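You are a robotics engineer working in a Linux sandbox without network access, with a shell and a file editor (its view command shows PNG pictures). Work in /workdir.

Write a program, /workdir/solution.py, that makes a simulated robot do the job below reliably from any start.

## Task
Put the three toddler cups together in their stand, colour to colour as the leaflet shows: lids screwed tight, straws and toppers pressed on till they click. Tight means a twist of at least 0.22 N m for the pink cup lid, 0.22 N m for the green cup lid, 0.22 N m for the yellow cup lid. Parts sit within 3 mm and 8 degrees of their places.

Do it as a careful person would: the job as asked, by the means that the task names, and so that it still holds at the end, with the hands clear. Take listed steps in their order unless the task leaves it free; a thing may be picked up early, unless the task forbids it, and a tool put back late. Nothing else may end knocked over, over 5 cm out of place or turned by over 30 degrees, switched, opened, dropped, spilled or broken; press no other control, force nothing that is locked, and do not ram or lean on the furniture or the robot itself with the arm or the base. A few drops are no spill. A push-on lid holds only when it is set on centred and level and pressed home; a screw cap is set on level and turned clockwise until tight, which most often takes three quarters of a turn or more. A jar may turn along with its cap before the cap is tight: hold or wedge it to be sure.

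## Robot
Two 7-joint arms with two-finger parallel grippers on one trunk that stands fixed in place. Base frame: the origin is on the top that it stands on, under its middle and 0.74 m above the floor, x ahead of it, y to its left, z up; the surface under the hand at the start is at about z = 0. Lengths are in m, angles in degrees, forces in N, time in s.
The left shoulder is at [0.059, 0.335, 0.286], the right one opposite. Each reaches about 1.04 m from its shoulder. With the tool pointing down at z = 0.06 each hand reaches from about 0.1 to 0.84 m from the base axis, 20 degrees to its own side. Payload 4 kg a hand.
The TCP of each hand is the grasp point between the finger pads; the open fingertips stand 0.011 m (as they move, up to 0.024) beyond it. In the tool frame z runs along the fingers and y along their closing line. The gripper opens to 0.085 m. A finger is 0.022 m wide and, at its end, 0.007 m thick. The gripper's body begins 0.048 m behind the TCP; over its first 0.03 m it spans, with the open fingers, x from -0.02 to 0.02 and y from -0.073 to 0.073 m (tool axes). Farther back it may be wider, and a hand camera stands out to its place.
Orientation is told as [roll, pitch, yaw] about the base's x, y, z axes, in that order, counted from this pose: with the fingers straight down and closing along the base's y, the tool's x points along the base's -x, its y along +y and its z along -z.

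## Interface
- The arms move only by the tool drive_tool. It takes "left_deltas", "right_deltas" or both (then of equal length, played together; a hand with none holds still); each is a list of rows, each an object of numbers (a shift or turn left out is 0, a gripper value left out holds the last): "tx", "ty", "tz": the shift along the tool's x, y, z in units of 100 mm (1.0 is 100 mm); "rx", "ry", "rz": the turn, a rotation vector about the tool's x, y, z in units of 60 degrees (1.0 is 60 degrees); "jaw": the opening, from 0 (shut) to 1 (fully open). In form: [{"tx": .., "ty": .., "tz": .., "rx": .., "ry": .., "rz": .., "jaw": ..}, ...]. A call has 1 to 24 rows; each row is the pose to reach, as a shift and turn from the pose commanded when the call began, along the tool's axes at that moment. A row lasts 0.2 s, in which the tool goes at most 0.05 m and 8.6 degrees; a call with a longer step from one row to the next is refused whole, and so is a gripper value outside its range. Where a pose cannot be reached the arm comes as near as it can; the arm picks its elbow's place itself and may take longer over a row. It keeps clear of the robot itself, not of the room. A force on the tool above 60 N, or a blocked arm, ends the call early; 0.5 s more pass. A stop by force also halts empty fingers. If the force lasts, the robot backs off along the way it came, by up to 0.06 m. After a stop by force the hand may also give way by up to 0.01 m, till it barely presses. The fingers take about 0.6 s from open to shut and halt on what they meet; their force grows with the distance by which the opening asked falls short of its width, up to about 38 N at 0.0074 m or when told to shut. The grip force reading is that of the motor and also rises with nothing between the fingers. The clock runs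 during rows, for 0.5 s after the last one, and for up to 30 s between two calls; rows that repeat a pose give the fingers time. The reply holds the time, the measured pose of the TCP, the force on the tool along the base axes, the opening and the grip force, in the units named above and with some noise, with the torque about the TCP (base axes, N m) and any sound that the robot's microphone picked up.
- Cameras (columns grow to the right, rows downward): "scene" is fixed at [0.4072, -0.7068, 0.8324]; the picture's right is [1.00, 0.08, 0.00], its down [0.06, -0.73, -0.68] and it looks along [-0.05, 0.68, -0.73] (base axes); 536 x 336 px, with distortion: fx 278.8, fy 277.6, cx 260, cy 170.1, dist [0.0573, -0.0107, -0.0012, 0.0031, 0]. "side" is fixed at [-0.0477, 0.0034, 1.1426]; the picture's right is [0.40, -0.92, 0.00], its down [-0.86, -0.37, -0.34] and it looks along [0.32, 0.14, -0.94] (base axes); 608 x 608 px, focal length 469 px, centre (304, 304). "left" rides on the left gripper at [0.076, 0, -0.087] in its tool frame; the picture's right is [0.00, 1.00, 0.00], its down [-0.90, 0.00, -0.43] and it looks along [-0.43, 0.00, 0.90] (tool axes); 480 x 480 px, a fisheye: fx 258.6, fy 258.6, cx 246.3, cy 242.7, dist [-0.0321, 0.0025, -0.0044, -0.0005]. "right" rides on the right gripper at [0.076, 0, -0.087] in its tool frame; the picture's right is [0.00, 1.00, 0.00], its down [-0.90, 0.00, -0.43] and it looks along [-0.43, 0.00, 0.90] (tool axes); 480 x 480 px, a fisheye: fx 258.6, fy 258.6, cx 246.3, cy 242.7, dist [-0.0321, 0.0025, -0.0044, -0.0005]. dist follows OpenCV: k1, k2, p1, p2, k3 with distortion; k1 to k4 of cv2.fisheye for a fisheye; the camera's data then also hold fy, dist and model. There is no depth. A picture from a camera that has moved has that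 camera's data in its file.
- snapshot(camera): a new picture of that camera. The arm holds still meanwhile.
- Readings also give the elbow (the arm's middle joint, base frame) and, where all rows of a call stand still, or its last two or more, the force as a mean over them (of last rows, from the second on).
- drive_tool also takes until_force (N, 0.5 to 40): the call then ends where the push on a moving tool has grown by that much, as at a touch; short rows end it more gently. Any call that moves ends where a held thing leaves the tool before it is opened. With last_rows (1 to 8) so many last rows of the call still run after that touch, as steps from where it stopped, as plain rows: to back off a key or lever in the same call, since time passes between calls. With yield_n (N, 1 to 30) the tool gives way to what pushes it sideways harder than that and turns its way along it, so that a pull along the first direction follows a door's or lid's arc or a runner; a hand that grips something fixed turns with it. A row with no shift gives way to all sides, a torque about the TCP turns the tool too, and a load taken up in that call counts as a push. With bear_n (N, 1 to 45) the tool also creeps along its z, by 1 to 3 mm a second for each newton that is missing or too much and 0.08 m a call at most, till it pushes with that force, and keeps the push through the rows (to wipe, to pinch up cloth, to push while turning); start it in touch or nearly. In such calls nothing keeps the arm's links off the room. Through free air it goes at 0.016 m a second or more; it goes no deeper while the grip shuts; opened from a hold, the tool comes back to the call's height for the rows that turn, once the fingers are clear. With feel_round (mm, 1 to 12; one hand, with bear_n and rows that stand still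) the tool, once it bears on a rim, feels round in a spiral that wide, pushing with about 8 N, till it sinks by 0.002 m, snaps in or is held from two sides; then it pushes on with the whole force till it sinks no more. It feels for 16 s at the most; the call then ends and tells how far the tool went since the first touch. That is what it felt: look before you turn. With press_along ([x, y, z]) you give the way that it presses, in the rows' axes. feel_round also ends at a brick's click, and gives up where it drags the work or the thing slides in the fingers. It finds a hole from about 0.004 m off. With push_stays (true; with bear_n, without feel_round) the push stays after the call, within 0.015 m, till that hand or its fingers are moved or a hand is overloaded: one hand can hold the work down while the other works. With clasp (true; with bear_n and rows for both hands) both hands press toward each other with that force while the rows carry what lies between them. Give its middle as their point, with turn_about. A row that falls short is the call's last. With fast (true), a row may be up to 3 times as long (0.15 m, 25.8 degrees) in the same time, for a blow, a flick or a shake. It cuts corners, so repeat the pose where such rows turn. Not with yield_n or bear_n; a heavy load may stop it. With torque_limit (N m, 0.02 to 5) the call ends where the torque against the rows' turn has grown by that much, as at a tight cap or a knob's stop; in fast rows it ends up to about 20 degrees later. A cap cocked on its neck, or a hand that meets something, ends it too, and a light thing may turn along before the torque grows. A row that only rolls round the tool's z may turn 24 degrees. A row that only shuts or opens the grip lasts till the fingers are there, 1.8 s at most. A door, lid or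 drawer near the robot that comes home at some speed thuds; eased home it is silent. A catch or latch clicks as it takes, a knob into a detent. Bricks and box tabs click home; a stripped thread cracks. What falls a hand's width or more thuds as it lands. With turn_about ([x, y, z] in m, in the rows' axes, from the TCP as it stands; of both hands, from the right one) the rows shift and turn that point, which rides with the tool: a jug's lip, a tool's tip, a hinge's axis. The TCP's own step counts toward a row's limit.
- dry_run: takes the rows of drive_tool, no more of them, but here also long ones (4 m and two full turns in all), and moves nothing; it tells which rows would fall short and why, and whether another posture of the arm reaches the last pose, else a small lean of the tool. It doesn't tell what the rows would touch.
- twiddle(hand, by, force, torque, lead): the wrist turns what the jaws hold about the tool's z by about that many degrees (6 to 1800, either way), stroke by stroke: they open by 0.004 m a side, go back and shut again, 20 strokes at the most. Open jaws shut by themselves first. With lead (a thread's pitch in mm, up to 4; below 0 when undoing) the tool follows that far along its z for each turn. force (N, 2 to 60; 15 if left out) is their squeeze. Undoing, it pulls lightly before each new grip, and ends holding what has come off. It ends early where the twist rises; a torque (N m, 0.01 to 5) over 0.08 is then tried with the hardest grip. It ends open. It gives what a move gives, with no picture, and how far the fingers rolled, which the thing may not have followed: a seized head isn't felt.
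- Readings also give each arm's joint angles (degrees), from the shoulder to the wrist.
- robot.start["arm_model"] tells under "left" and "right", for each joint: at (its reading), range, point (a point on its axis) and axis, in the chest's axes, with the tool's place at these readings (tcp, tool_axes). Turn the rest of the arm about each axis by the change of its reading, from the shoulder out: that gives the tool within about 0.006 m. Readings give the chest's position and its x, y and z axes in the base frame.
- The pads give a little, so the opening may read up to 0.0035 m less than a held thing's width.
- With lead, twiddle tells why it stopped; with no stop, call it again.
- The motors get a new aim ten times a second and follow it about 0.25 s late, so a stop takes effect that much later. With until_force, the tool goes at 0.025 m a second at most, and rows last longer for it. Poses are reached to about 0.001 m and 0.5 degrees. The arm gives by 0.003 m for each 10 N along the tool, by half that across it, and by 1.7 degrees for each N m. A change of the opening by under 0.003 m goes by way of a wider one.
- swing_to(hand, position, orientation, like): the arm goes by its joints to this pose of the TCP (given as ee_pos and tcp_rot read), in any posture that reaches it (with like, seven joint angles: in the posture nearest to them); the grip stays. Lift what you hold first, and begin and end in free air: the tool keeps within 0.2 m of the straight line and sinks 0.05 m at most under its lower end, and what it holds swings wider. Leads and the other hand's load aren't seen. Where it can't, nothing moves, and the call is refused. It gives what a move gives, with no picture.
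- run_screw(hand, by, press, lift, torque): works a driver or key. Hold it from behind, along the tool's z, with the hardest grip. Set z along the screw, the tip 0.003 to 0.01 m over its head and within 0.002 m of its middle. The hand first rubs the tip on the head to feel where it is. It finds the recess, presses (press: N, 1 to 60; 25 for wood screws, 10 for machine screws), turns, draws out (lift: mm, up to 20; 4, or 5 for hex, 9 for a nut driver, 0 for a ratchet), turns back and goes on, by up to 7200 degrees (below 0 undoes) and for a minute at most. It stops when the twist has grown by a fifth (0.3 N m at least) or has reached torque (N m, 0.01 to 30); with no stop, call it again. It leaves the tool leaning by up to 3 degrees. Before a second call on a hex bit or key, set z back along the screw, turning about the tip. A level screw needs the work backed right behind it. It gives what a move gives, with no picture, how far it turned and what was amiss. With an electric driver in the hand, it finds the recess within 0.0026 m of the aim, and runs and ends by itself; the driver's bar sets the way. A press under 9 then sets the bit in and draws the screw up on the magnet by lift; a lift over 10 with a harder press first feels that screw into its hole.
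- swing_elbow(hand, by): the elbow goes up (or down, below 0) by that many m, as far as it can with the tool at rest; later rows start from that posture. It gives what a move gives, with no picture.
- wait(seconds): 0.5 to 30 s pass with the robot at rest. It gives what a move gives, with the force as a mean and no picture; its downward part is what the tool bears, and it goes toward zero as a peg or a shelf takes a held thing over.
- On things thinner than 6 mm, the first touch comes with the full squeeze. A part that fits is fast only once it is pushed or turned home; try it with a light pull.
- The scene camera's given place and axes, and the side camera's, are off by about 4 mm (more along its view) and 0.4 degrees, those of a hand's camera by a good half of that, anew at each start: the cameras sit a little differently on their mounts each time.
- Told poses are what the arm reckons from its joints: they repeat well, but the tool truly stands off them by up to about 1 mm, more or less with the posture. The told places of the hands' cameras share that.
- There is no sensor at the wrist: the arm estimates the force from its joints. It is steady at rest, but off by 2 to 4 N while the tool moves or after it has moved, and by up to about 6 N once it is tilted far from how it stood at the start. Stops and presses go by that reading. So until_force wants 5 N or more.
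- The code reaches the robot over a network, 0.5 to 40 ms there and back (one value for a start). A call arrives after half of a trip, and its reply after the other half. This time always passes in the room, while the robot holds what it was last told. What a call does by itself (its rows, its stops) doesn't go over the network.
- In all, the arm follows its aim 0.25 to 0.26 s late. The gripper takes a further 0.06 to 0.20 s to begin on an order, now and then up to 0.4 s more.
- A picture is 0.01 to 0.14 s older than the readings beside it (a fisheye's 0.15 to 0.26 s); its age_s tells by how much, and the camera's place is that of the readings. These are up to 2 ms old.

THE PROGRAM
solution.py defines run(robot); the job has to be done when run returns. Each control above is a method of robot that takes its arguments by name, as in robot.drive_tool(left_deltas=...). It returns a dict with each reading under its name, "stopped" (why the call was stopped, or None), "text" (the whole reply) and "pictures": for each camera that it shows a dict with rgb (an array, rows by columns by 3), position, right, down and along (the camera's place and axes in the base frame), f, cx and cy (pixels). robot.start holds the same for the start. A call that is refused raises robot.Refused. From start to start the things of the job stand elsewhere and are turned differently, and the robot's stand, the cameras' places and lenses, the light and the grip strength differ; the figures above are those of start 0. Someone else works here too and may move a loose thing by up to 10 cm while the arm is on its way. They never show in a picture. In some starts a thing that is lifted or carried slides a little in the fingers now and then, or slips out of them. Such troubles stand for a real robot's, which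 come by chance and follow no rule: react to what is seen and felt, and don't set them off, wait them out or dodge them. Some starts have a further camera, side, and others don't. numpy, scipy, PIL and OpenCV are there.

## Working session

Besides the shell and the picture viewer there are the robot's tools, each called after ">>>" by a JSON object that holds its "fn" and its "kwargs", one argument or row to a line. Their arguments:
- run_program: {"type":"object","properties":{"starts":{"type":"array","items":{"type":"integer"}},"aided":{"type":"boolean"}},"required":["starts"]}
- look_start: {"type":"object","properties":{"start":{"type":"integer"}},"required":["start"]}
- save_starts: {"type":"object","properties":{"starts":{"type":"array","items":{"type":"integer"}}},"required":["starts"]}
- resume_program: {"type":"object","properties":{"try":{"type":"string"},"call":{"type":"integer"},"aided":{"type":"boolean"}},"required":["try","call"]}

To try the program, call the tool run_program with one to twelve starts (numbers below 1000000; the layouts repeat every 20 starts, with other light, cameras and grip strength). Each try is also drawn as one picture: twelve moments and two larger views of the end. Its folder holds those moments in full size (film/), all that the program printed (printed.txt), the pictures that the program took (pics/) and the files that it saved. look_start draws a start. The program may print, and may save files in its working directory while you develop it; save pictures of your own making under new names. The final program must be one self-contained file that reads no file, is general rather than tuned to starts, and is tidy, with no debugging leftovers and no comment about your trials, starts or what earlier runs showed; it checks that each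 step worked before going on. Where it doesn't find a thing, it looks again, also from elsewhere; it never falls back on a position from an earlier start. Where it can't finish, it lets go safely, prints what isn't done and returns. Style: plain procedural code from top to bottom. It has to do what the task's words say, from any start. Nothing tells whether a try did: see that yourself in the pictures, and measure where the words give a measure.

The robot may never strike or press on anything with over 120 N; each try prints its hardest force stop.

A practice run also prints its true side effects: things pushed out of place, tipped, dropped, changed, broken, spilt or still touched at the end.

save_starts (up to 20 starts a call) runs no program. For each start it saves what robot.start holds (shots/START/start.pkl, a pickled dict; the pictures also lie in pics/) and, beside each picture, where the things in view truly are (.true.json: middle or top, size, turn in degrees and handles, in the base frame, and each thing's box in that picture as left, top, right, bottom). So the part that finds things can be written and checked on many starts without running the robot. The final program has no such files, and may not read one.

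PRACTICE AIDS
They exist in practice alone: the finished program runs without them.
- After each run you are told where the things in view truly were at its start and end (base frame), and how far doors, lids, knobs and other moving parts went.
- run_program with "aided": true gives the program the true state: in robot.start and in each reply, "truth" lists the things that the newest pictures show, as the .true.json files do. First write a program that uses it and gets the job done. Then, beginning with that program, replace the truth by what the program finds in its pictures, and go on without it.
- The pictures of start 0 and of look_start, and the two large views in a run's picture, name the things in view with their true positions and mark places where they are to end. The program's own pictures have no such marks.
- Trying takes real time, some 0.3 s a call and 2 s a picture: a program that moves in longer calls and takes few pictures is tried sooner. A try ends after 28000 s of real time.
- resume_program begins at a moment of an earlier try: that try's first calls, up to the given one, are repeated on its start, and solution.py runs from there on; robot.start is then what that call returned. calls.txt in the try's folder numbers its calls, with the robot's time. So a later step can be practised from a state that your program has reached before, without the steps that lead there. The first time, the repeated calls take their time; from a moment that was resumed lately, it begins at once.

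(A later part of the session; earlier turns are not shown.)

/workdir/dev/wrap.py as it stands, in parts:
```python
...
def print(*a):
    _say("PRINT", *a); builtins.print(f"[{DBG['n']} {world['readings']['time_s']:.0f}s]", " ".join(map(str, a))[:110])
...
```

>>> {"fn": "run_program", "kwargs": {
  "starts": [500,501,503,506,508,509,512,513,517,519],
  "aided": false
}}

```text
start 500: the program ran to its end; ended at 1442 s after 992 calls; force stops 0; side effects: none; picture: runs/031_start500/film.png
truly, at the start (base frame, m): bamboo cup stand middle [0.351, 0.143, 0.013], turned -77.0 degrees; pink cup boot middle [0.248, 0.377, 0.021], turned 39.0 degrees; pink toddler cup middle [0.14, 0.262, 0.048], turned -18.0 degrees; straw seal middle [0.358, -0.394, 0.017], turned 155.0 degrees; green cup boot middle [0.25, 0.545, 0.021], turned -5.0 degrees; green toddler cup middle [0.338, 0.544, 0.052], turned -34.0 degrees; straw seal middle [0.185, -0.311, 0.018], turned -32.0 degrees; yellow cup boot middle [0.146, 0.505, 0.017], turned 26.0 degrees; yellow toddler cup middle [0.458, 0.453, 0.052], turned -109.0 degrees; straw seal middle [0.577, -0.328, 0.015], turned 180.0 degrees; pink cup lid middle [0.329, -0.257, 0.023], turned 43.0 degrees; pink drinking straw middle [0.583, -0.241, 0.026], turned 148.0 degrees; rabbit topper middle [0.464, 0.585, 0.032], turned 68.0 degrees; green cup lid middle [0.373, -0.101, 0.019], turned 76.0 degrees; green drinking straw middle [0.293, -0.348, 0.03], turned 134.0 degrees; frog topper middle [0.402, 0.571, 0.026], turned -178.0 degrees
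truly, at the end (base frame, m): bamboo cup stand middle [0.351, 0.143, 0.013], turned -77.0 degrees; pink cup boot middle [0.335, 0.242, 0.032], turned 30.0 degrees; pink toddler cup middle [0.335, 0.243, 0.066], turned -107.0 degrees; straw seal middle [0.358, 0.144, 0.079], turned 124.0 degrees; green cup boot middle [0.357, 0.144, 0.032], turned -117.0 degrees; green toddler cup middle [0.357, 0.144, 0.066], turned 176.0 degrees; straw seal middle [0.378, 0.047, 0.079], turned -12.0 degrees; yellow cup boot middle [0.378, 0.047, 0.032], turned -65.0 degrees; yellow toddler cup middle [0.378, 0.047, 0.066], turned 116.0 degrees; straw seal middle [0.335, 0.243, 0.079], turned 150.0 degrees; pink cup lid middle [0.335, 0.243, 0.12], turned -102.0 degrees; pink drinking straw middle [0.335, 0.243, 0.155], turned -152.0 degrees; rabbit topper middle [0.335, 0.243, 0.195], turned 83.0 degrees; green cup lid middle [0.357, 0.144, 0.12], turned -173.0 degrees; green drinking straw middle [0.357, 0.144, 0.155], turned 120.0 degrees; frog topper middle [0.357, 0.144, 0.188], turned 121.0 degrees
All three cups are together.

start 501: the program ran to its end; ended at 1768 s after 1173 calls; force stops 0; side effects: none; picture: runs/031_start501/film.png
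truly, at the start (base frame, m): bamboo cup stand middle [0.262, 0.131, 0.013], turned 35.0 degrees; pink cup boot middle [0.453, 0.412, 0.021], turned -64.0 degrees; pink toddler cup middle [0.462, 0.5, 0.052], turned -11.0 degrees; straw seal middle [0.323, -0.057, 0.015], turned 91.0 degrees; green cup boot middle [0.253, 0.45, 0.021], turned 90.0 degrees; green toddler cup middle [0.562, 0.406, 0.048], turned -124.0 degrees; straw seal middle [0.435, -0.247, 0.019], turned 167.0 degrees; yellow cup boot middle [0.555, 0.493, 0.017], turned -79.0 degrees; yellow toddler cup middle [0.326, 0.369, 0.052], turned 60.0 degrees; straw seal middle [0.536, -0.322, 0.018], turned 112.0 degrees; pink cup lid middle [0.366, -0.33, 0.023], turned -117.0 degrees; pink drinking straw middle [0.578, -0.152, 0.026], turned 14.0 degrees; rabbit topper middle [0.312, 0.573, 0.032], turned 155.0 degrees; green cup lid middle [0.152, -0.342, 0.019], turned -95.0 degrees; green drinking straw middle [0.299, -0.444, 0.026], turned -7.0 degrees; frog topper middle [0.229, 0.29, 0.022], turned 101.0 degrees
truly, at the end (base frame, m): bamboo cup stand middle [0.261, 0.131, 0.013], turned 35.0 degrees; pink cup boot middle [0.176, 0.077, 0.032], turned -67.0 degrees; pink toddler cup middle [0.175, 0.076, 0.066], turned -147.0 degrees; straw seal middle [0.175, 0.077, 0.079], turned 156.0 degrees; green cup boot middle [0.257, 0.135, 0.032], turned 7.0 degrees; green toddler cup middle [0.257, 0.135, 0.066], turned 58.0 degrees; straw seal middle [0.339, 0.192, 0.079], turned 149.0 degrees; yellow cup boot middle [0.339, 0.192, 0.032], turned 168.0 degrees; yellow toddler cup middle [0.339, 0.192, 0.066], turned -61.0 degrees; straw seal middle [0.257, 0.135, 0.079], turned 79.0 degrees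; pink cup lid middle [0.175, 0.076, 0.12], turned 52.0 degrees; pink drinking straw middle [0.175, 0.076, 0.155], turned 74.0 degrees; rabbit topper middle [0.175, 0.076, 0.195], turned 50.0 degrees; green cup lid middle [0.257, 0.135, 0.12], turned -27.0 degrees; green drinking straw middle [0.257, 0.135, 0.155], turned 69.0 degrees; frog topper middle [0.257, 0.135, 0.188], turned 86.0 degrees
pink boot: it has slipped out of the fingers
pink cup: stopped (left hand): the held thing left the tool; the commanded pose is now the measured one
All three cups are together.

start 503: the program ran to its end; ended at 1467 s after 1008 calls; force stops 0; side effects: none; picture: runs/031_start503/film.png
truly, at the start (base frame, m): bamboo cup stand middle [0.242, -0.083, 0.013], turned -111.0 degrees; pink cup boot middle [0.308, 0.315, 0.021], turned -90.0 degrees; pink toddler cup middle [0.32, 0.138, 0.048], turned -28.0 degrees; straw seal middle [0.492, -0.365, 0.017], turned -87.0 degrees; green cup boot middle [0.308, 0.227, 0.021], turned -90.0 degrees; green toddler cup middle [0.385, 0.339, 0.052], turned 78.0 degrees; straw seal middle [0.435, -0.47, 0.019], turned -140.0 degrees; yellow cup boot middle [0.308, 0.403, 0.021], turned -90.0 degrees; yellow toddler cup middle [0.542, 0.262, 0.048], turned -149.0 degrees; straw seal middle [0.245, -0.407, 0.019], turned 29.0 degrees; pink cup lid middle [0.273, -0.506, 0.023], turned 159.0 degrees; pink drinking straw middle [0.118, -0.418, 0.026], turned 35.0 degrees; rabbit topper middle [0.057, 0.167, 0.028], turned 121.0 degrees; green cup lid middle [0.347, -0.32, 0.023], turned -42.0 degrees; green drinking straw middle [0.169, -0.293, 0.03], turned 26.0 degrees; frog topper middle [0.202,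 0.285, 0.026], turned -135.0 degrees
truly, at the end (base frame, m): bamboo cup stand middle [0.242, -0.083, 0.013], turned -111.0 degrees; pink cup boot middle [0.283, 0.01, 0.032], turned -103.0 degrees; pink toddler cup middle [0.283, 0.01, 0.066], turned -116.0 degrees; straw seal middle [0.284, 0.011, 0.079], turned 162.0 degrees; green cup boot middle [0.248, -0.084, 0.032], turned -143.0 degrees; green toddler cup middle [0.248, -0.084, 0.066], turned -54.0 degrees; straw seal middle [0.211, -0.178, 0.079], turned 155.0 degrees; yellow cup boot middle [0.211, -0.179, 0.032], turned 73.0 degrees; yellow toddler cup middle [0.211, -0.179, 0.066], turned 48.0 degrees; straw seal middle [0.249, -0.084, 0.079], turned -16.0 degrees; pink cup lid middle [0.283, 0.01, 0.12], turned -30.0 degrees; pink drinking straw middle [0.283, 0.01, 0.155], turned 35.0 degrees; rabbit topper middle [0.283, 0.01, 0.195], turned 91.0 degrees; green cup lid middle [0.248, -0.084, 0.12], turned 70.0 degrees; green drinking straw middle [0.248, -0.084, 0.155], turned 42.0 degrees; frog topper middle [0.248, -0.084, 0.188], turned -164.0 degrees
All three cups are together.

start 506: the program ran to its end; ended at 1421 s after 965 calls; force stops 0; side effects: none; picture: runs/031_start506/film.png
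truly, at the start (base frame, m): bamboo cup stand middle [0.338, 0.099, 0.013], turned -88.0 degrees; pink cup boot middle [0.342, 0.457, 0.021], turned -89.0 degrees; pink toddler cup middle [0.39, 0.303, 0.048], turned 117.0 degrees; straw seal middle [0.462, -0.202, 0.019], turned 76.0 degrees; green cup boot middle [0.228, 0.458, 0.021], turned -29.0 degrees; green toddler cup middle [0.588, 0.483, 0.048], turned 63.0 degrees; straw seal middle [0.149, -0.14, 0.015], turned 38.0 degrees; yellow cup boot middle [0.358, 0.553, 0.021], turned -90.0 degrees; yellow toddler cup middle [0.436, 0.403, 0.052], turned 79.0 degrees; straw seal middle [0.28, -0.132, 0.017], turned -179.0 degrees; pink cup lid middle [0.263, -0.361, 0.023], turned -174.0 degrees; pink drinking straw middle [0.557, -0.179, 0.026], turned -151.0 degrees; rabbit topper middle [0.342, 0.376, 0.032], turned -139.0 degrees; green cup lid middle [0.525, -0.429, 0.019], turned -178.0 degrees; green drinking straw middle [0.09, -0.244, 0.026], turned 179.0 degrees; frog topper middle [0.289, 0.293, 0.022], turned -43.0 degrees
truly, at the end (base frame, m): bamboo cup stand middle [0.336, 0.103, 0.013], turned -91.0 degrees; pink cup boot middle [0.342, 0.203, 0.032], turned -166.0 degrees; pink toddler cup middle [0.342, 0.203, 0.066], turned 28.0 degrees; straw seal middle [0.338, 0.004, 0.079], turned -20.0 degrees; green cup boot middle [0.34, 0.103, 0.032], turned -100.0 degrees; green toddler cup middle [0.34, 0.103, 0.066], turned -25.0 degrees; straw seal middle [0.342, 0.204, 0.079], turned 72.0 degrees; yellow cup boot middle [0.338, 0.003, 0.032], turned 162.0 degrees; yellow toddler cup middle [0.338, 0.004, 0.066], turned -54.0 degrees; pink cup lid middle [0.342, 0.203, 0.12], turned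 -95.0 degrees; pink drinking straw middle [0.342, 0.203, 0.155], turned -106.0 degrees; rabbit topper middle [0.342, 0.203, 0.195], turned -170.0 degrees; green cup lid middle [0.34, 0.103, 0.12], turned -3.0 degrees; green drinking straw middle [0.34, 0.103, 0.155], turned 178.0 degrees; frog topper middle [0.34, 0.103, 0.188], turned -73.0 degrees; yellow cup lid middle [0.338, 0.004, 0.12], turned -11.0 degrees
All three cups are together.

start 508: the program ran to its end; ended at 1787 s after 1242 calls; force stops 0; side effects: none; picture: runs/031_start508/film.png
truly, at the start (base frame, m): bamboo cup stand middle [0.311, 0.153, 0.013], turned -87.0 degrees; pink cup boot middle [0.188, 0.263, 0.017], turned 56.0 degrees; pink toddler cup middle [0.373, 0.44, 0.052], turned 42.0 degrees; straw seal middle [0.482, -0.222, 0.019], turned 155.0 degrees; green cup boot middle [0.271, 0.429, 0.021], turned 103.0 degrees; green toddler cup middle [0.402, 0.574, 0.052], turned -160.0 degrees; straw seal middle [0.413, -0.215, 0.053], turned -90.0 degrees; yellow cup boot middle [0.3, 0.57, 0.021], turned -19.0 degrees; yellow toddler cup middle [0.538, 0.607, 0.048], turned 73.0 degrees; straw seal middle [0.173, -0.209, 0.019], turned 155.0 degrees; pink cup lid middle [0.076, -0.227, 0.019], turned -129.0 degrees; pink drinking straw middle [0.083, -0.054, 0.026], turned -104.0 degrees; rabbit topper middle [0.178, 0.465, 0.032], turned 48.0 degrees; green cup lid middle [0.358, -0.138, 0.023], turned -19.0 degrees; green drinking straw middle [0.314, -0.375, 0.026], turned 128.0 degrees; frog topper middle [0.521, 0.483, 0.022], turned -59.0 degrees
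truly, at the end (base frame, m): bamboo cup stand middle [0.311, 0.153, 0.013], turned -87.0 degrees; pink cup boot middle [0.309, 0.253, 0.032], turned 33.0 degrees; pink toddler cup middle [0.309, 0.253, 0.066], turned -32.0 degrees; straw seal middle [0.309, 0.254, 0.079], turned 87.0 degrees; green cup boot middle [0.315, 0.153, 0.032], turned 65.0 degrees; green toddler cup middle [0.315, 0.152, 0.066], turned 51.0 degrees; straw seal middle [0.321, 0.055, 0.079], turned -142.0 degrees; yellow cup boot middle [0.322, 0.054, 0.032], turned -162.0 degrees; yellow toddler cup middle [0.322, 0.055, 0.066], turned -125.0 degrees; pink cup lid middle [0.309, 0.253, 0.12], turned -45.0 degrees; pink drinking straw middle [0.309, 0.253, 0.155], turned -103.0 degrees; rabbit topper middle [0.309, 0.253, 0.195], turned 63.0 degrees; green cup lid middle [0.315, 0.152, 0.12], turned 107.0 degrees; green drinking straw middle [0.315, 0.152, 0.155], turned 157.0 degrees; frog topper middle [0.315, 0.152, 0.188], turned -118.0 degrees; yellow cup lid middle [0.322, 0.055, 0.12], turned -18.0 degrees
yellow lid: stopped (left hand): the held thing left the tool; the commanded pose is now the measured one
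yellow lid: stopped (right hand): the held thing left the tool; the commanded pose is now the measured one
green straw: stopped (right hand): the held thing left the tool; the commanded pose is now the measured one
All three cups are together.

start 509: the program ran to its end; ended at 1592 s after 1106 calls; force stops 0; side effects: none; picture: runs/031_start509/film.png
truly, at the start (base frame, m): bamboo cup stand middle [0.308, 0.145, 0.013], turned -91.0 degrees; pink cup boot middle [0.304, 0.551, 0.021], turned 65.0 degrees; pink toddler cup middle [0.429, 0.422, 0.052], turned 86.0 degrees; straw seal middle [0.222, -0.268, 0.019], turned 96.0 degrees; green cup boot middle [0.21, 0.614, 0.021], turned -147.0 degrees; green toddler cup middle [0.518, 0.425, 0.048], turned 18.0 degrees; straw seal middle [0.449, -0.263, 0.017], turned 70.0 degrees; yellow cup boot middle [0.309, 0.436, 0.021], turned -74.0 degrees; yellow toddler cup middle [0.428, 0.599, 0.052], turned -90.0 degrees; straw seal middle [0.521, -0.166, 0.015], turned 133.0 degrees; pink cup lid middle [0.34, -0.253, 0.023], turned -81.0 degrees; pink drinking straw middle [0.245, -0.044, 0.026], turned -46.0 degrees; rabbit topper middle [0.101, 0.582, 0.028], turned 74.0 degrees; green cup lid middle [0.293, -0.142, 0.023], turned -91.0 degrees; green drinking straw middle [0.363, -0.053, 0.026], turned -96.0 degrees; frog topper middle [0.401, 0.543, 0.026], turned -163.0 degrees
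truly, at the end (base frame, m): bamboo cup stand middle [0.308, 0.145, 0.013], turned -91.0 degrees; pink cup boot middle [0.316, 0.245, 0.032], turned 65.0 degrees; pink toddler cup middle [0.317, 0.245, 0.066], turned -19.0 degrees; straw seal middle [0.314, 0.146, 0.079], turned 28.0 degrees; green cup boot middle [0.313, 0.145, 0.032], turned 116.0 degrees; green toddler cup middle [0.314, 0.146, 0.066], turned -148.0 degrees; straw seal middle [0.312, 0.046, 0.079], turned 122.0 degrees; yellow cup boot middle [0.312, 0.045, 0.032], turned -167.0 degrees; yellow toddler cup middle [0.312, 0.045, 0.066], turned 105.0 degrees; straw seal middle [0.317, 0.246, 0.079], turned 129.0 degrees; pink cup lid middle [0.317, 0.245, 0.12], turned -15.0 degrees; pink drinking straw middle [0.317, 0.245, 0.155], turned -9.0 degrees; rabbit topper middle [0.317, 0.245, 0.195], turned 95.0 degrees; green cup lid middle [0.314, 0.146, 0.12], turned 34.0 degrees; green drinking straw middle [0.314, 0.146, 0.155], turned -81.0 degrees; frog topper middle [0.314, 0.146, 0.188], turned 120.0 degrees
pink topper: stopped (left hand): the held thing left the tool; the commanded pose is now the measured one
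All three cups are together.

start 512: the program ran to its end; ended at 1443 s after 994 calls; force stops 0; side effects: none; picture: runs/031_start512/film.png
truly, at the start (base frame, m): bamboo cup stand middle [0.273, -0.05, 0.013], turned -90.0 degrees; pink cup boot middle [0.215, 0.417, 0.021], turned 24.0 degrees; pink toddler cup middle [0.358, 0.148, 0.048], turned 7.0 degrees; straw seal middle [0.276, -0.254, 0.017], turned -131.0 degrees; green cup boot middle [0.308, 0.227, 0.021], turned -90.0 degrees; green toddler cup middle [0.264, 0.316, 0.052], turned 175.0 degrees; straw seal middle [0.452, -0.489, 0.021], turned -130.0 degrees; yellow cup boot middle [0.191, 0.22, 0.021], turned -81.0 degrees; yellow toddler cup middle [0.301, 0.419, 0.052], turned -152.0 degrees; straw seal middle [0.133, -0.552, 0.015], turned 4.0 degrees; pink cup lid middle [0.27, -0.46, 0.023], turned 145.0 degrees; pink drinking straw middle [0.339, -0.257, 0.026], turned 122.0 degrees; rabbit topper middle [0.144, 0.133, 0.028], turned -174.0 degrees; green cup lid middle [0.371, -0.336, 0.023], turned -101.0 degrees; green drinking straw middle [0.154, -0.457, 0.03], turned -98.0 degrees; frog topper middle [0.152, 0.068, 0.022], turned 92.0 degrees
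truly, at the end (base frame, m): bamboo cup stand middle [0.273, -0.05, 0.013], turned -90.0 degrees; pink cup boot middle [0.278, 0.051, 0.032], turned -62.0 degrees; pink toddler cup middle [0.278, 0.052, 0.066], turned -81.0 degrees; straw seal middle [0.278, 0.052, 0.079], turned -154.0 degrees; green cup boot middle [0.279, -0.05, 0.032], turned -148.0 degrees; green toddler cup middle [0.279, -0.05, 0.066], turned 51.0 degrees; straw seal middle [0.278, -0.05, 0.079], turned -19.0 degrees; yellow cup boot middle [0.279, -0.15, 0.032], turned -59.0 degrees; yellow toddler cup middle [0.279, -0.149, 0.066], turned 121.0 degrees; straw seal middle [0.28, -0.15, 0.079], turned -47.0 degrees; pink cup lid middle [0.278, 0.052, 0.12], turned -28.0 degrees; pink drinking straw middle [0.278, 0.052, 0.155], turned 137.0 degrees; rabbit topper middle [0.278, 0.052, 0.195], turned 171.0 degrees; green cup lid middle [0.279, -0.05, 0.12], turned 9.0 degrees; green drinking straw middle [0.279, -0.05, 0.155], turned -82.0 degrees; frog topper middle [0.279, -0.05, 0.188], turned 62.0 degrees
All three cups are together.

start 513: the program ran to its end; ended at 1730 s after 1156 calls; force stops 0; side effects: none; picture: runs/031_start513/film.png
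truly, at the start (base frame, m): bamboo cup stand middle [0.317, -0.089, 0.013], turned -87.0 degrees; pink cup boot middle [0.295, 0.232, 0.021], turned -149.0 degrees; pink toddler cup middle [0.432, 0.228, 0.052], turned 125.0 degrees; straw seal middle [0.485, -0.408, 0.018], turned 81.0 degrees; green cup boot middle [0.133, 0.088, 0.017], turned 10.0 degrees; green toddler cup middle [0.3, 0.406, 0.052], turned 62.0 degrees; straw seal middle [0.123, -0.517, 0.017], turned 111.0 degrees; yellow cup boot middle [0.522, 0.332, 0.017], turned 147.0 degrees; yellow toddler cup middle [0.384, 0.326, 0.052], turned 162.0 degrees; straw seal middle [0.387, -0.36, 0.019], turned -156.0 degrees; pink cup lid middle [0.26, -0.4, 0.023], turned 94.0 degrees; pink drinking straw middle [0.129, -0.101, 0.026], turned -170.0 degrees; rabbit topper middle [0.158, 0.387, 0.032], turned -167.0 degrees; green cup lid middle [0.281, -0.318, 0.023], turned 103.0 degrees; green drinking straw middle [0.161, -0.354, 0.03], turned -2.0 degrees; frog topper middle [0.271, 0.333, 0.026], turned 64.0 degrees
truly, at the end (base frame, m): bamboo cup stand middle [0.315, -0.089, 0.013], turned -90.0 degrees; pink cup boot middle [0.321, 0.011, 0.032], turned -173.0 degrees; pink toddler cup middle [0.321, 0.011, 0.066], turned 20.0 degrees; straw seal middle [0.319, -0.09, 0.079], turned 136.0 degrees; green cup boot middle [0.32, -0.09, 0.032], turned -29.0 degrees; green toddler cup middle [0.32, -0.09, 0.066], turned -43.0 degrees; straw seal middle [0.32, 0.011, 0.079], turned 143.0 degrees; yellow cup boot middle [0.32, -0.188, 0.032], turned 24.0 degrees; yellow toddler cup middle [0.32, -0.188, 0.066], turned 28.0 degrees; straw seal middle [0.32, -0.188, 0.079], turned 140.0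 degrees; pink cup lid middle [0.321, 0.011, 0.12], turned -112.0 degrees; pink drinking straw middle [0.321, 0.011, 0.155], turned -140.0 degrees; rabbit topper middle [0.321, 0.011, 0.195], turned -123.0 degrees; green cup lid middle [0.32, -0.09, 0.12], turned -161.0 degrees; green drinking straw middle [0.32, -0.09, 0.155], turned -32.0 degrees; frog topper middle [0.32, -0.09, 0.188], turned 59.0 degrees
pink boot: stopped in row 5 (left hand): the held thing left the tool; the commanded pose is now the measured one
All three cups are together.

start 517: the program ran to its end; ended at 1628 s after 1100 calls; force stops 0; side effects: none; picture: runs/031_start517/film.png
truly, at the start (base frame, m): bamboo cup stand middle [0.383, 0.12, 0.013], turned -91.0 degrees; pink cup boot middle [0.264, 0.555, 0.021], turned 175.0 degrees; pink toddler cup middle [0.233, 0.442, 0.052], turned -170.0 degrees; straw seal middle [0.514, -0.259, 0.019], turned 115.0 degrees; green cup boot middle [0.566, 0.436, 0.017], turned -69.0 degrees; green toddler cup middle [0.35, 0.568, 0.052], turned -75.0 degrees; straw seal middle [0.206, -0.392, 0.02], turned 123.0 degrees; yellow cup boot middle [0.163, 0.566, 0.017], turned -171.0 degrees; yellow toddler cup middle [0.381, 0.388, 0.052], turned -5.0 degrees; straw seal middle [0.231, -0.175, 0.022], turned -121.0 degrees; pink cup lid middle [0.316, -0.372, 0.023], turned -97.0 degrees; pink drinking straw middle [0.408, -0.11, 0.009], turned -170.0 degrees; rabbit topper middle [0.267, 0.295, 0.028], turned 69.0 degrees; green cup lid middle [0.196, 0.011, 0.019], turned -178.0 degrees; green drinking straw middle [0.361, -0.095, 0.026], turned 117.0 degrees; frog topper middle [0.208, 0.281, 0.022], turned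 -35.0 degrees
truly, at the end (base frame, m): bamboo cup stand middle [0.384, 0.121, 0.013], turned -91.0 degrees; pink cup boot middle [0.389, 0.221, 0.032], turned 101.0 degrees; pink toddler cup middle [0.389, 0.22, 0.066], turned 110.0 degrees; straw seal middle [0.388, 0.123, 0.079], turned 51.0 degrees; green cup boot middle [0.389, 0.122, 0.032], turned -122.0 degrees; green toddler cup middle [0.389, 0.122, 0.066], turned 136.0 degrees; straw seal middle [0.389, 0.22, 0.079], turned 95.0 degrees; yellow cup boot middle [0.387, 0.021, 0.032], turned 152.0 degrees; yellow toddler cup middle [0.387, 0.022, 0.066], turned -138.0 degrees; straw seal middle [0.388, 0.022, 0.079], turned 112.0 degrees; pink cup lid middle [0.389, 0.22, 0.12], turned -22.0 degrees; pink drinking straw middle [0.389, 0.22, 0.155], turned 139.0 degrees; rabbit topper middle [0.389, 0.22, 0.195], turned 54.0 degrees; green cup lid middle [0.389, 0.122, 0.12], turned -95.0 degrees; green drinking straw middle [0.389, 0.122, 0.155], turned 132.0 degrees; frog topper middle [0.389, 0.122, 0.188], turned -66.0 degrees
All three cups are together.

start 519: the program ran to its end; ended at 1453 s after 988 calls; force stops 0; side effects: none; picture: runs/031_start519/film.png
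truly, at the start (base frame, m): bamboo cup stand middle [0.274, -0.08, 0.013], turned -86.0 degrees; pink cup boot middle [0.218, 0.343, 0.021], turned 23.0 degrees; pink toddler cup middle [0.52, 0.234, 0.048], turned 123.0 degrees; straw seal middle [0.138, -0.44, 0.017], turned -115.0 degrees; green cup boot middle [0.251, 0.214, 0.021], turned -170.0 degrees; green toddler cup middle [0.405, 0.317, 0.052], turned -76.0 degrees; straw seal middle [0.242, -0.56, 0.017], turned -170.0 degrees; yellow cup boot middle [0.319, 0.353, 0.021], turned -64.0 degrees; yellow toddler cup middle [0.532, 0.399, 0.048], turned -135.0 degrees; straw seal middle [0.458, -0.31, 0.021], turned -16.0 degrees; pink cup lid middle [0.34, -0.503, 0.023], turned -82.0 degrees; pink drinking straw middle [0.386, -0.317, 0.03], turned 11.0 degrees; rabbit topper middle [0.094, 0.199, 0.028], turned -66.0 degrees; green cup lid middle [0.126, -0.217, 0.019], turned -66.0 degrees; green drinking straw middle [0.556, -0.539, 0.026], turned 82.0 degrees; frog topper middle [0.202, 0.12, 0.022], turned 171.0 degrees
truly, at the end (base frame, m): bamboo cup stand middle [0.274, -0.08, 0.013], turned -86.0 degrees; pink cup boot middle [0.272, 0.021, 0.032], turned 31.0 degrees; pink toddler cup middle [0.272, 0.021, 0.066], turned -27.0 degrees; straw seal middle [0.286, -0.178, 0.079], turned -169.0 degrees; green cup boot middle [0.279, -0.08, 0.032], turned 152.0 degrees; green toddler cup middle [0.278, -0.08, 0.066], turned 150.0 degrees; straw seal middle [0.273, 0.021, 0.079], turned 85.0 degrees; yellow cup boot middle [0.286, -0.179, 0.032], turned -138.0 degrees; yellow toddler cup middle [0.286, -0.178, 0.066], turned 76.0 degrees; straw seal middle [0.278, -0.08, 0.079], turned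 -31.0 degrees; pink cup lid middle [0.272, 0.021, 0.12], turned 149.0 degrees; pink drinking straw middle [0.272, 0.021, 0.155], turned 71.0 degrees; rabbit topper middle [0.272, 0.021, 0.195], turned -96.0 degrees; green cup lid middle [0.278, -0.08, 0.12], turned 48.0 degrees; green drinking straw middle [0.278, -0.08, 0.155], turned 172.0 degrees; frog topper middle [0.278, -0.08, 0.188], turned 141.0 degrees
All three cups are together.
```

```bash
cd /workdir; ls runs/031_start500 runs/031_start500/film; head -c 1500 runs/031_start500/calls.txt; python3 -c "
from PIL import Image
im=Image.open('runs/031_start500/film.png');print(im.size)"
```

```text
runs/031_start500:
calls.txt
film
film.png
pics
printed.txt
solution.py

runs/031_start500/film:
00_0s.png
01_41s.png
02_90s.png
03_171s.png
04_239s.png
05_334s.png
06_517s.png
07_714s.png
08_932s.png
09_1091s.png
10_1275s.png
11_1442s.png
1 6.1 s swing_to
2 16.0 s swing_to
3 17.1 s wait
4 17.1 s snapshot
5 19.4 s swing_to
6 20.4 s wait
7 20.4 s snapshot
8 24.1 s swing_to
9 25.1 s wait
10 25.2 s snapshot
11 27.6 s swing_to
12 28.6 s wait
13 28.6 s snapshot
14 30.3 s swing_to
15 31.3 s wait
16 31.3 s snapshot
17 34.3 s swing_to
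18 35.3 s wait
19 35.3 s snapshot
20 38.4 s swing_to
21 39.8 s swing_to
22 40.8 s wait
23 40.8 s snapshot
24 42.5 s swing_to
25 43.5 s wait
26 43.5 s snapshot
27 45.7 s swing_to
28 46.8 s wait
29 46.8 s snapshot
30 48.9 s swing_to
31 49.9 s wait
32 49.9 s snapshot
33 51.5 s swing_to
34 52.5 s wait
35 52.5 s snapshot
36 55.0 s swing_to
37 56.1 s wait
38 56.1 s snapshot
39 62.7 s swing_to
40 63.7 s wait
41 63.7 s snapshot
42 69.6 s swing_to
43 70.6 s wait
44 70.6 s snapshot
45 81.4 s swing_to
46 82.5 s wait
47 82.5 s snapshot
48 89.5 s swing_to
49 92.5 s swing_to
50 93.5 s wait
51 93.5 s snapshot
52 99.7 s swing_to
53 100.7 s wait
54 100.8 s snapshot
55 113.1 s swing_to
56 114.1 s wait
57 114.1 s snapshot
58 145.2 s drive_tool
59 150.6 s swing_to
60 152.4 s swing_to
61 153.4 s wait
62 153.4 s snapshot
63 155.6 s swing_to
64 157.0 s swing_to
65 158.0 s swing_to
66 159.1 s wait
67 159.1 s snapshot
68 162.1 s drive_tool
69 163.2 s drive_tool
70 163.9 s drive_tool
71 164.7 s drive_tool
72 165.4 s drive_tool
73 166.8 s drive_tool
74 169.3 s drive_tool
75 170.9 s swing_to
76 173.1 s swing_to
77 174.6 s swing_to
78 175.6 s wait
79 175.6 s snapshot
80 177.4 s swing_to
81 178.6 s swing_to
82 179.6 s(1280, 1000)
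```

View /workdir/runs/031_start508/film.png

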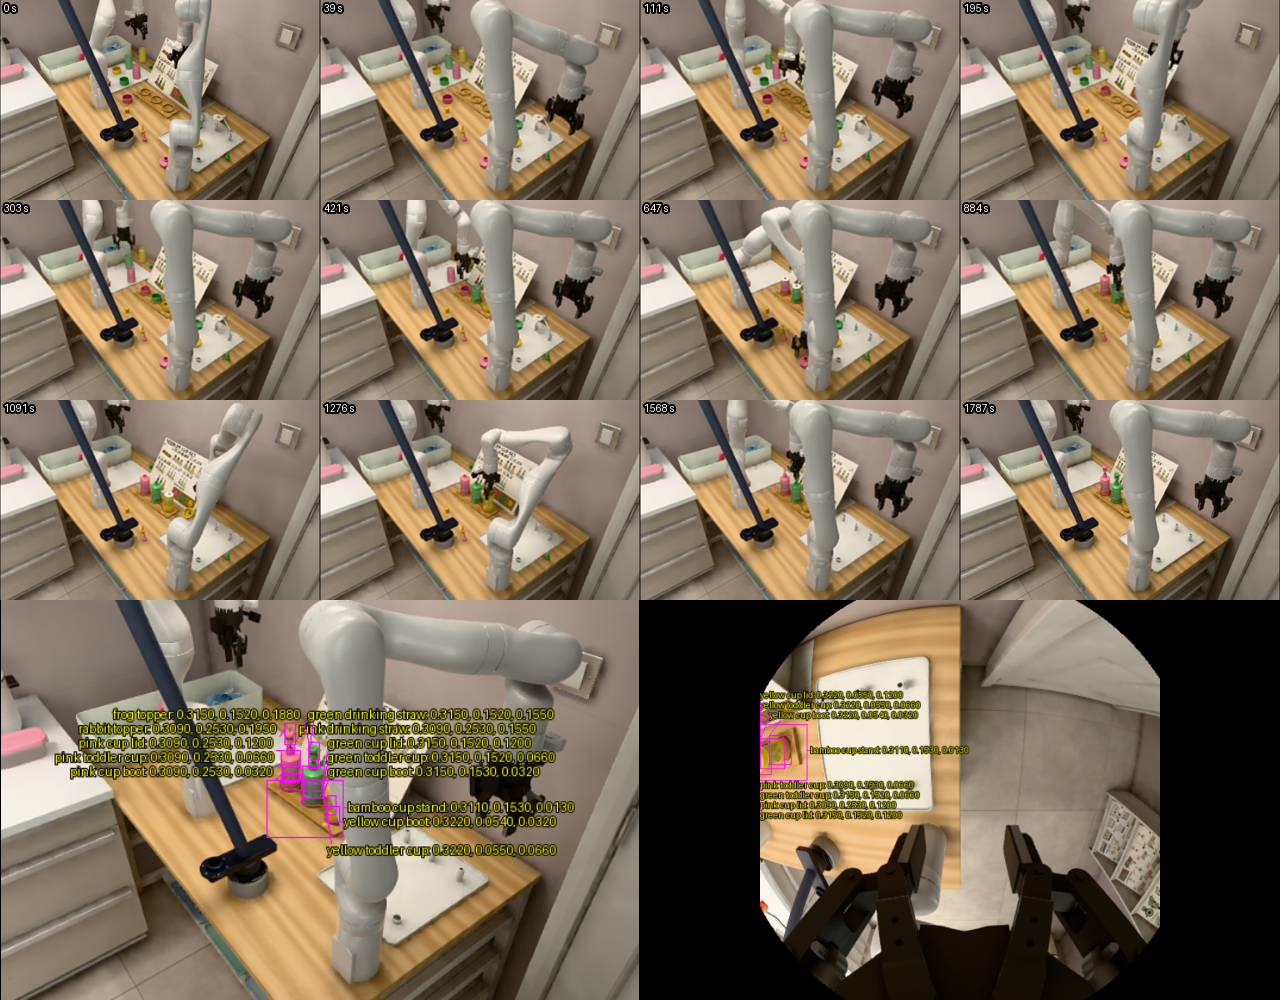

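```bash
cd /workdir; ls runs/031_start500/pics | tail -8; ls runs/031_start500/pics | wc -l; tail -30 runs/031_start500/calls.txt; python3 - <<'E'
import glob
from PIL import Image, ImageDraw
runs=sorted(glob.glob('runs/031_*'))
W=Image.new('RGB',(5*400,2*400))
for i,r in enumerate(runs):
    p=sorted(glob.glob(r+'/pics/*.png'))
    print(r,len(p),p[-1])
    im=Image.open(p[-1]).resize((400,400)); ImageDraw.Draw(im).text((3,3),r[-3:],fill=(255,255,0))
    W.paste(im,(i%5*400,i//5*400))
W.save('/tmp/last031.png')
E
```

```text
971_left.json
971_left.png
989_left.json
989_left.png
994_left.json
994_left.png
998_left.json
998_left.png
270
963 1408.4 s drive_tool
964 1410.9 s swing_to
965 1413.2 s swing_to
966 1414.2 s wait
967 1414.2 s snapshot
968 1416.7 s swing_to
969 1417.6 s swing_to
970 1418.6 s wait
971 1418.6 s snapshot
972 1419.8 s drive_tool
973 1420.5 s drive_tool
974 1421.3 s drive_tool
975 1422.4 s drive_tool
976 1423.1 s drive_tool
977 1423.8 s drive_tool
978 1424.5 s drive_tool
979 1428.0 s drive_tool
980 1428.8 s drive_tool
981 1429.5 s drive_tool
982 1430.2 s drive_tool
983 1430.9 s drive_tool
984 1432.0 s drive_tool
985 1433.5 s drive_tool
986 1434.5 s drive_tool
987 1435.7 s swing_to
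988 1436.7 s swing_to
989 1437.7 s wait
990 1437.8 s snapshot
991 1439.0 s swing_to
992 1442.2 s swing_to
runs/031_start500 135 runs/031_start500/pics/998_left.png
runs/031_start501 172 runs/031_start501/pics/994_right.png
runs/031_start503 134 runs/031_start503/pics/990_right.png
runs/031_start506 127 runs/031_start506/pics/997_right.png
runs/031_start508 188 runs/031_start508/pics/998_right.png
runs/031_start509 153 runs/031_start509/pics/990_left.png
runs/031_start512 129 runs/031_start512/pics/999_left.png
runs/031_start513 157 runs/031_start513/pics/998_right.png
runs/031_start517 146 runs/031_start517/pics/991_right.png
runs/031_start519 131 runs/031_start519/pics/985_right.png
```

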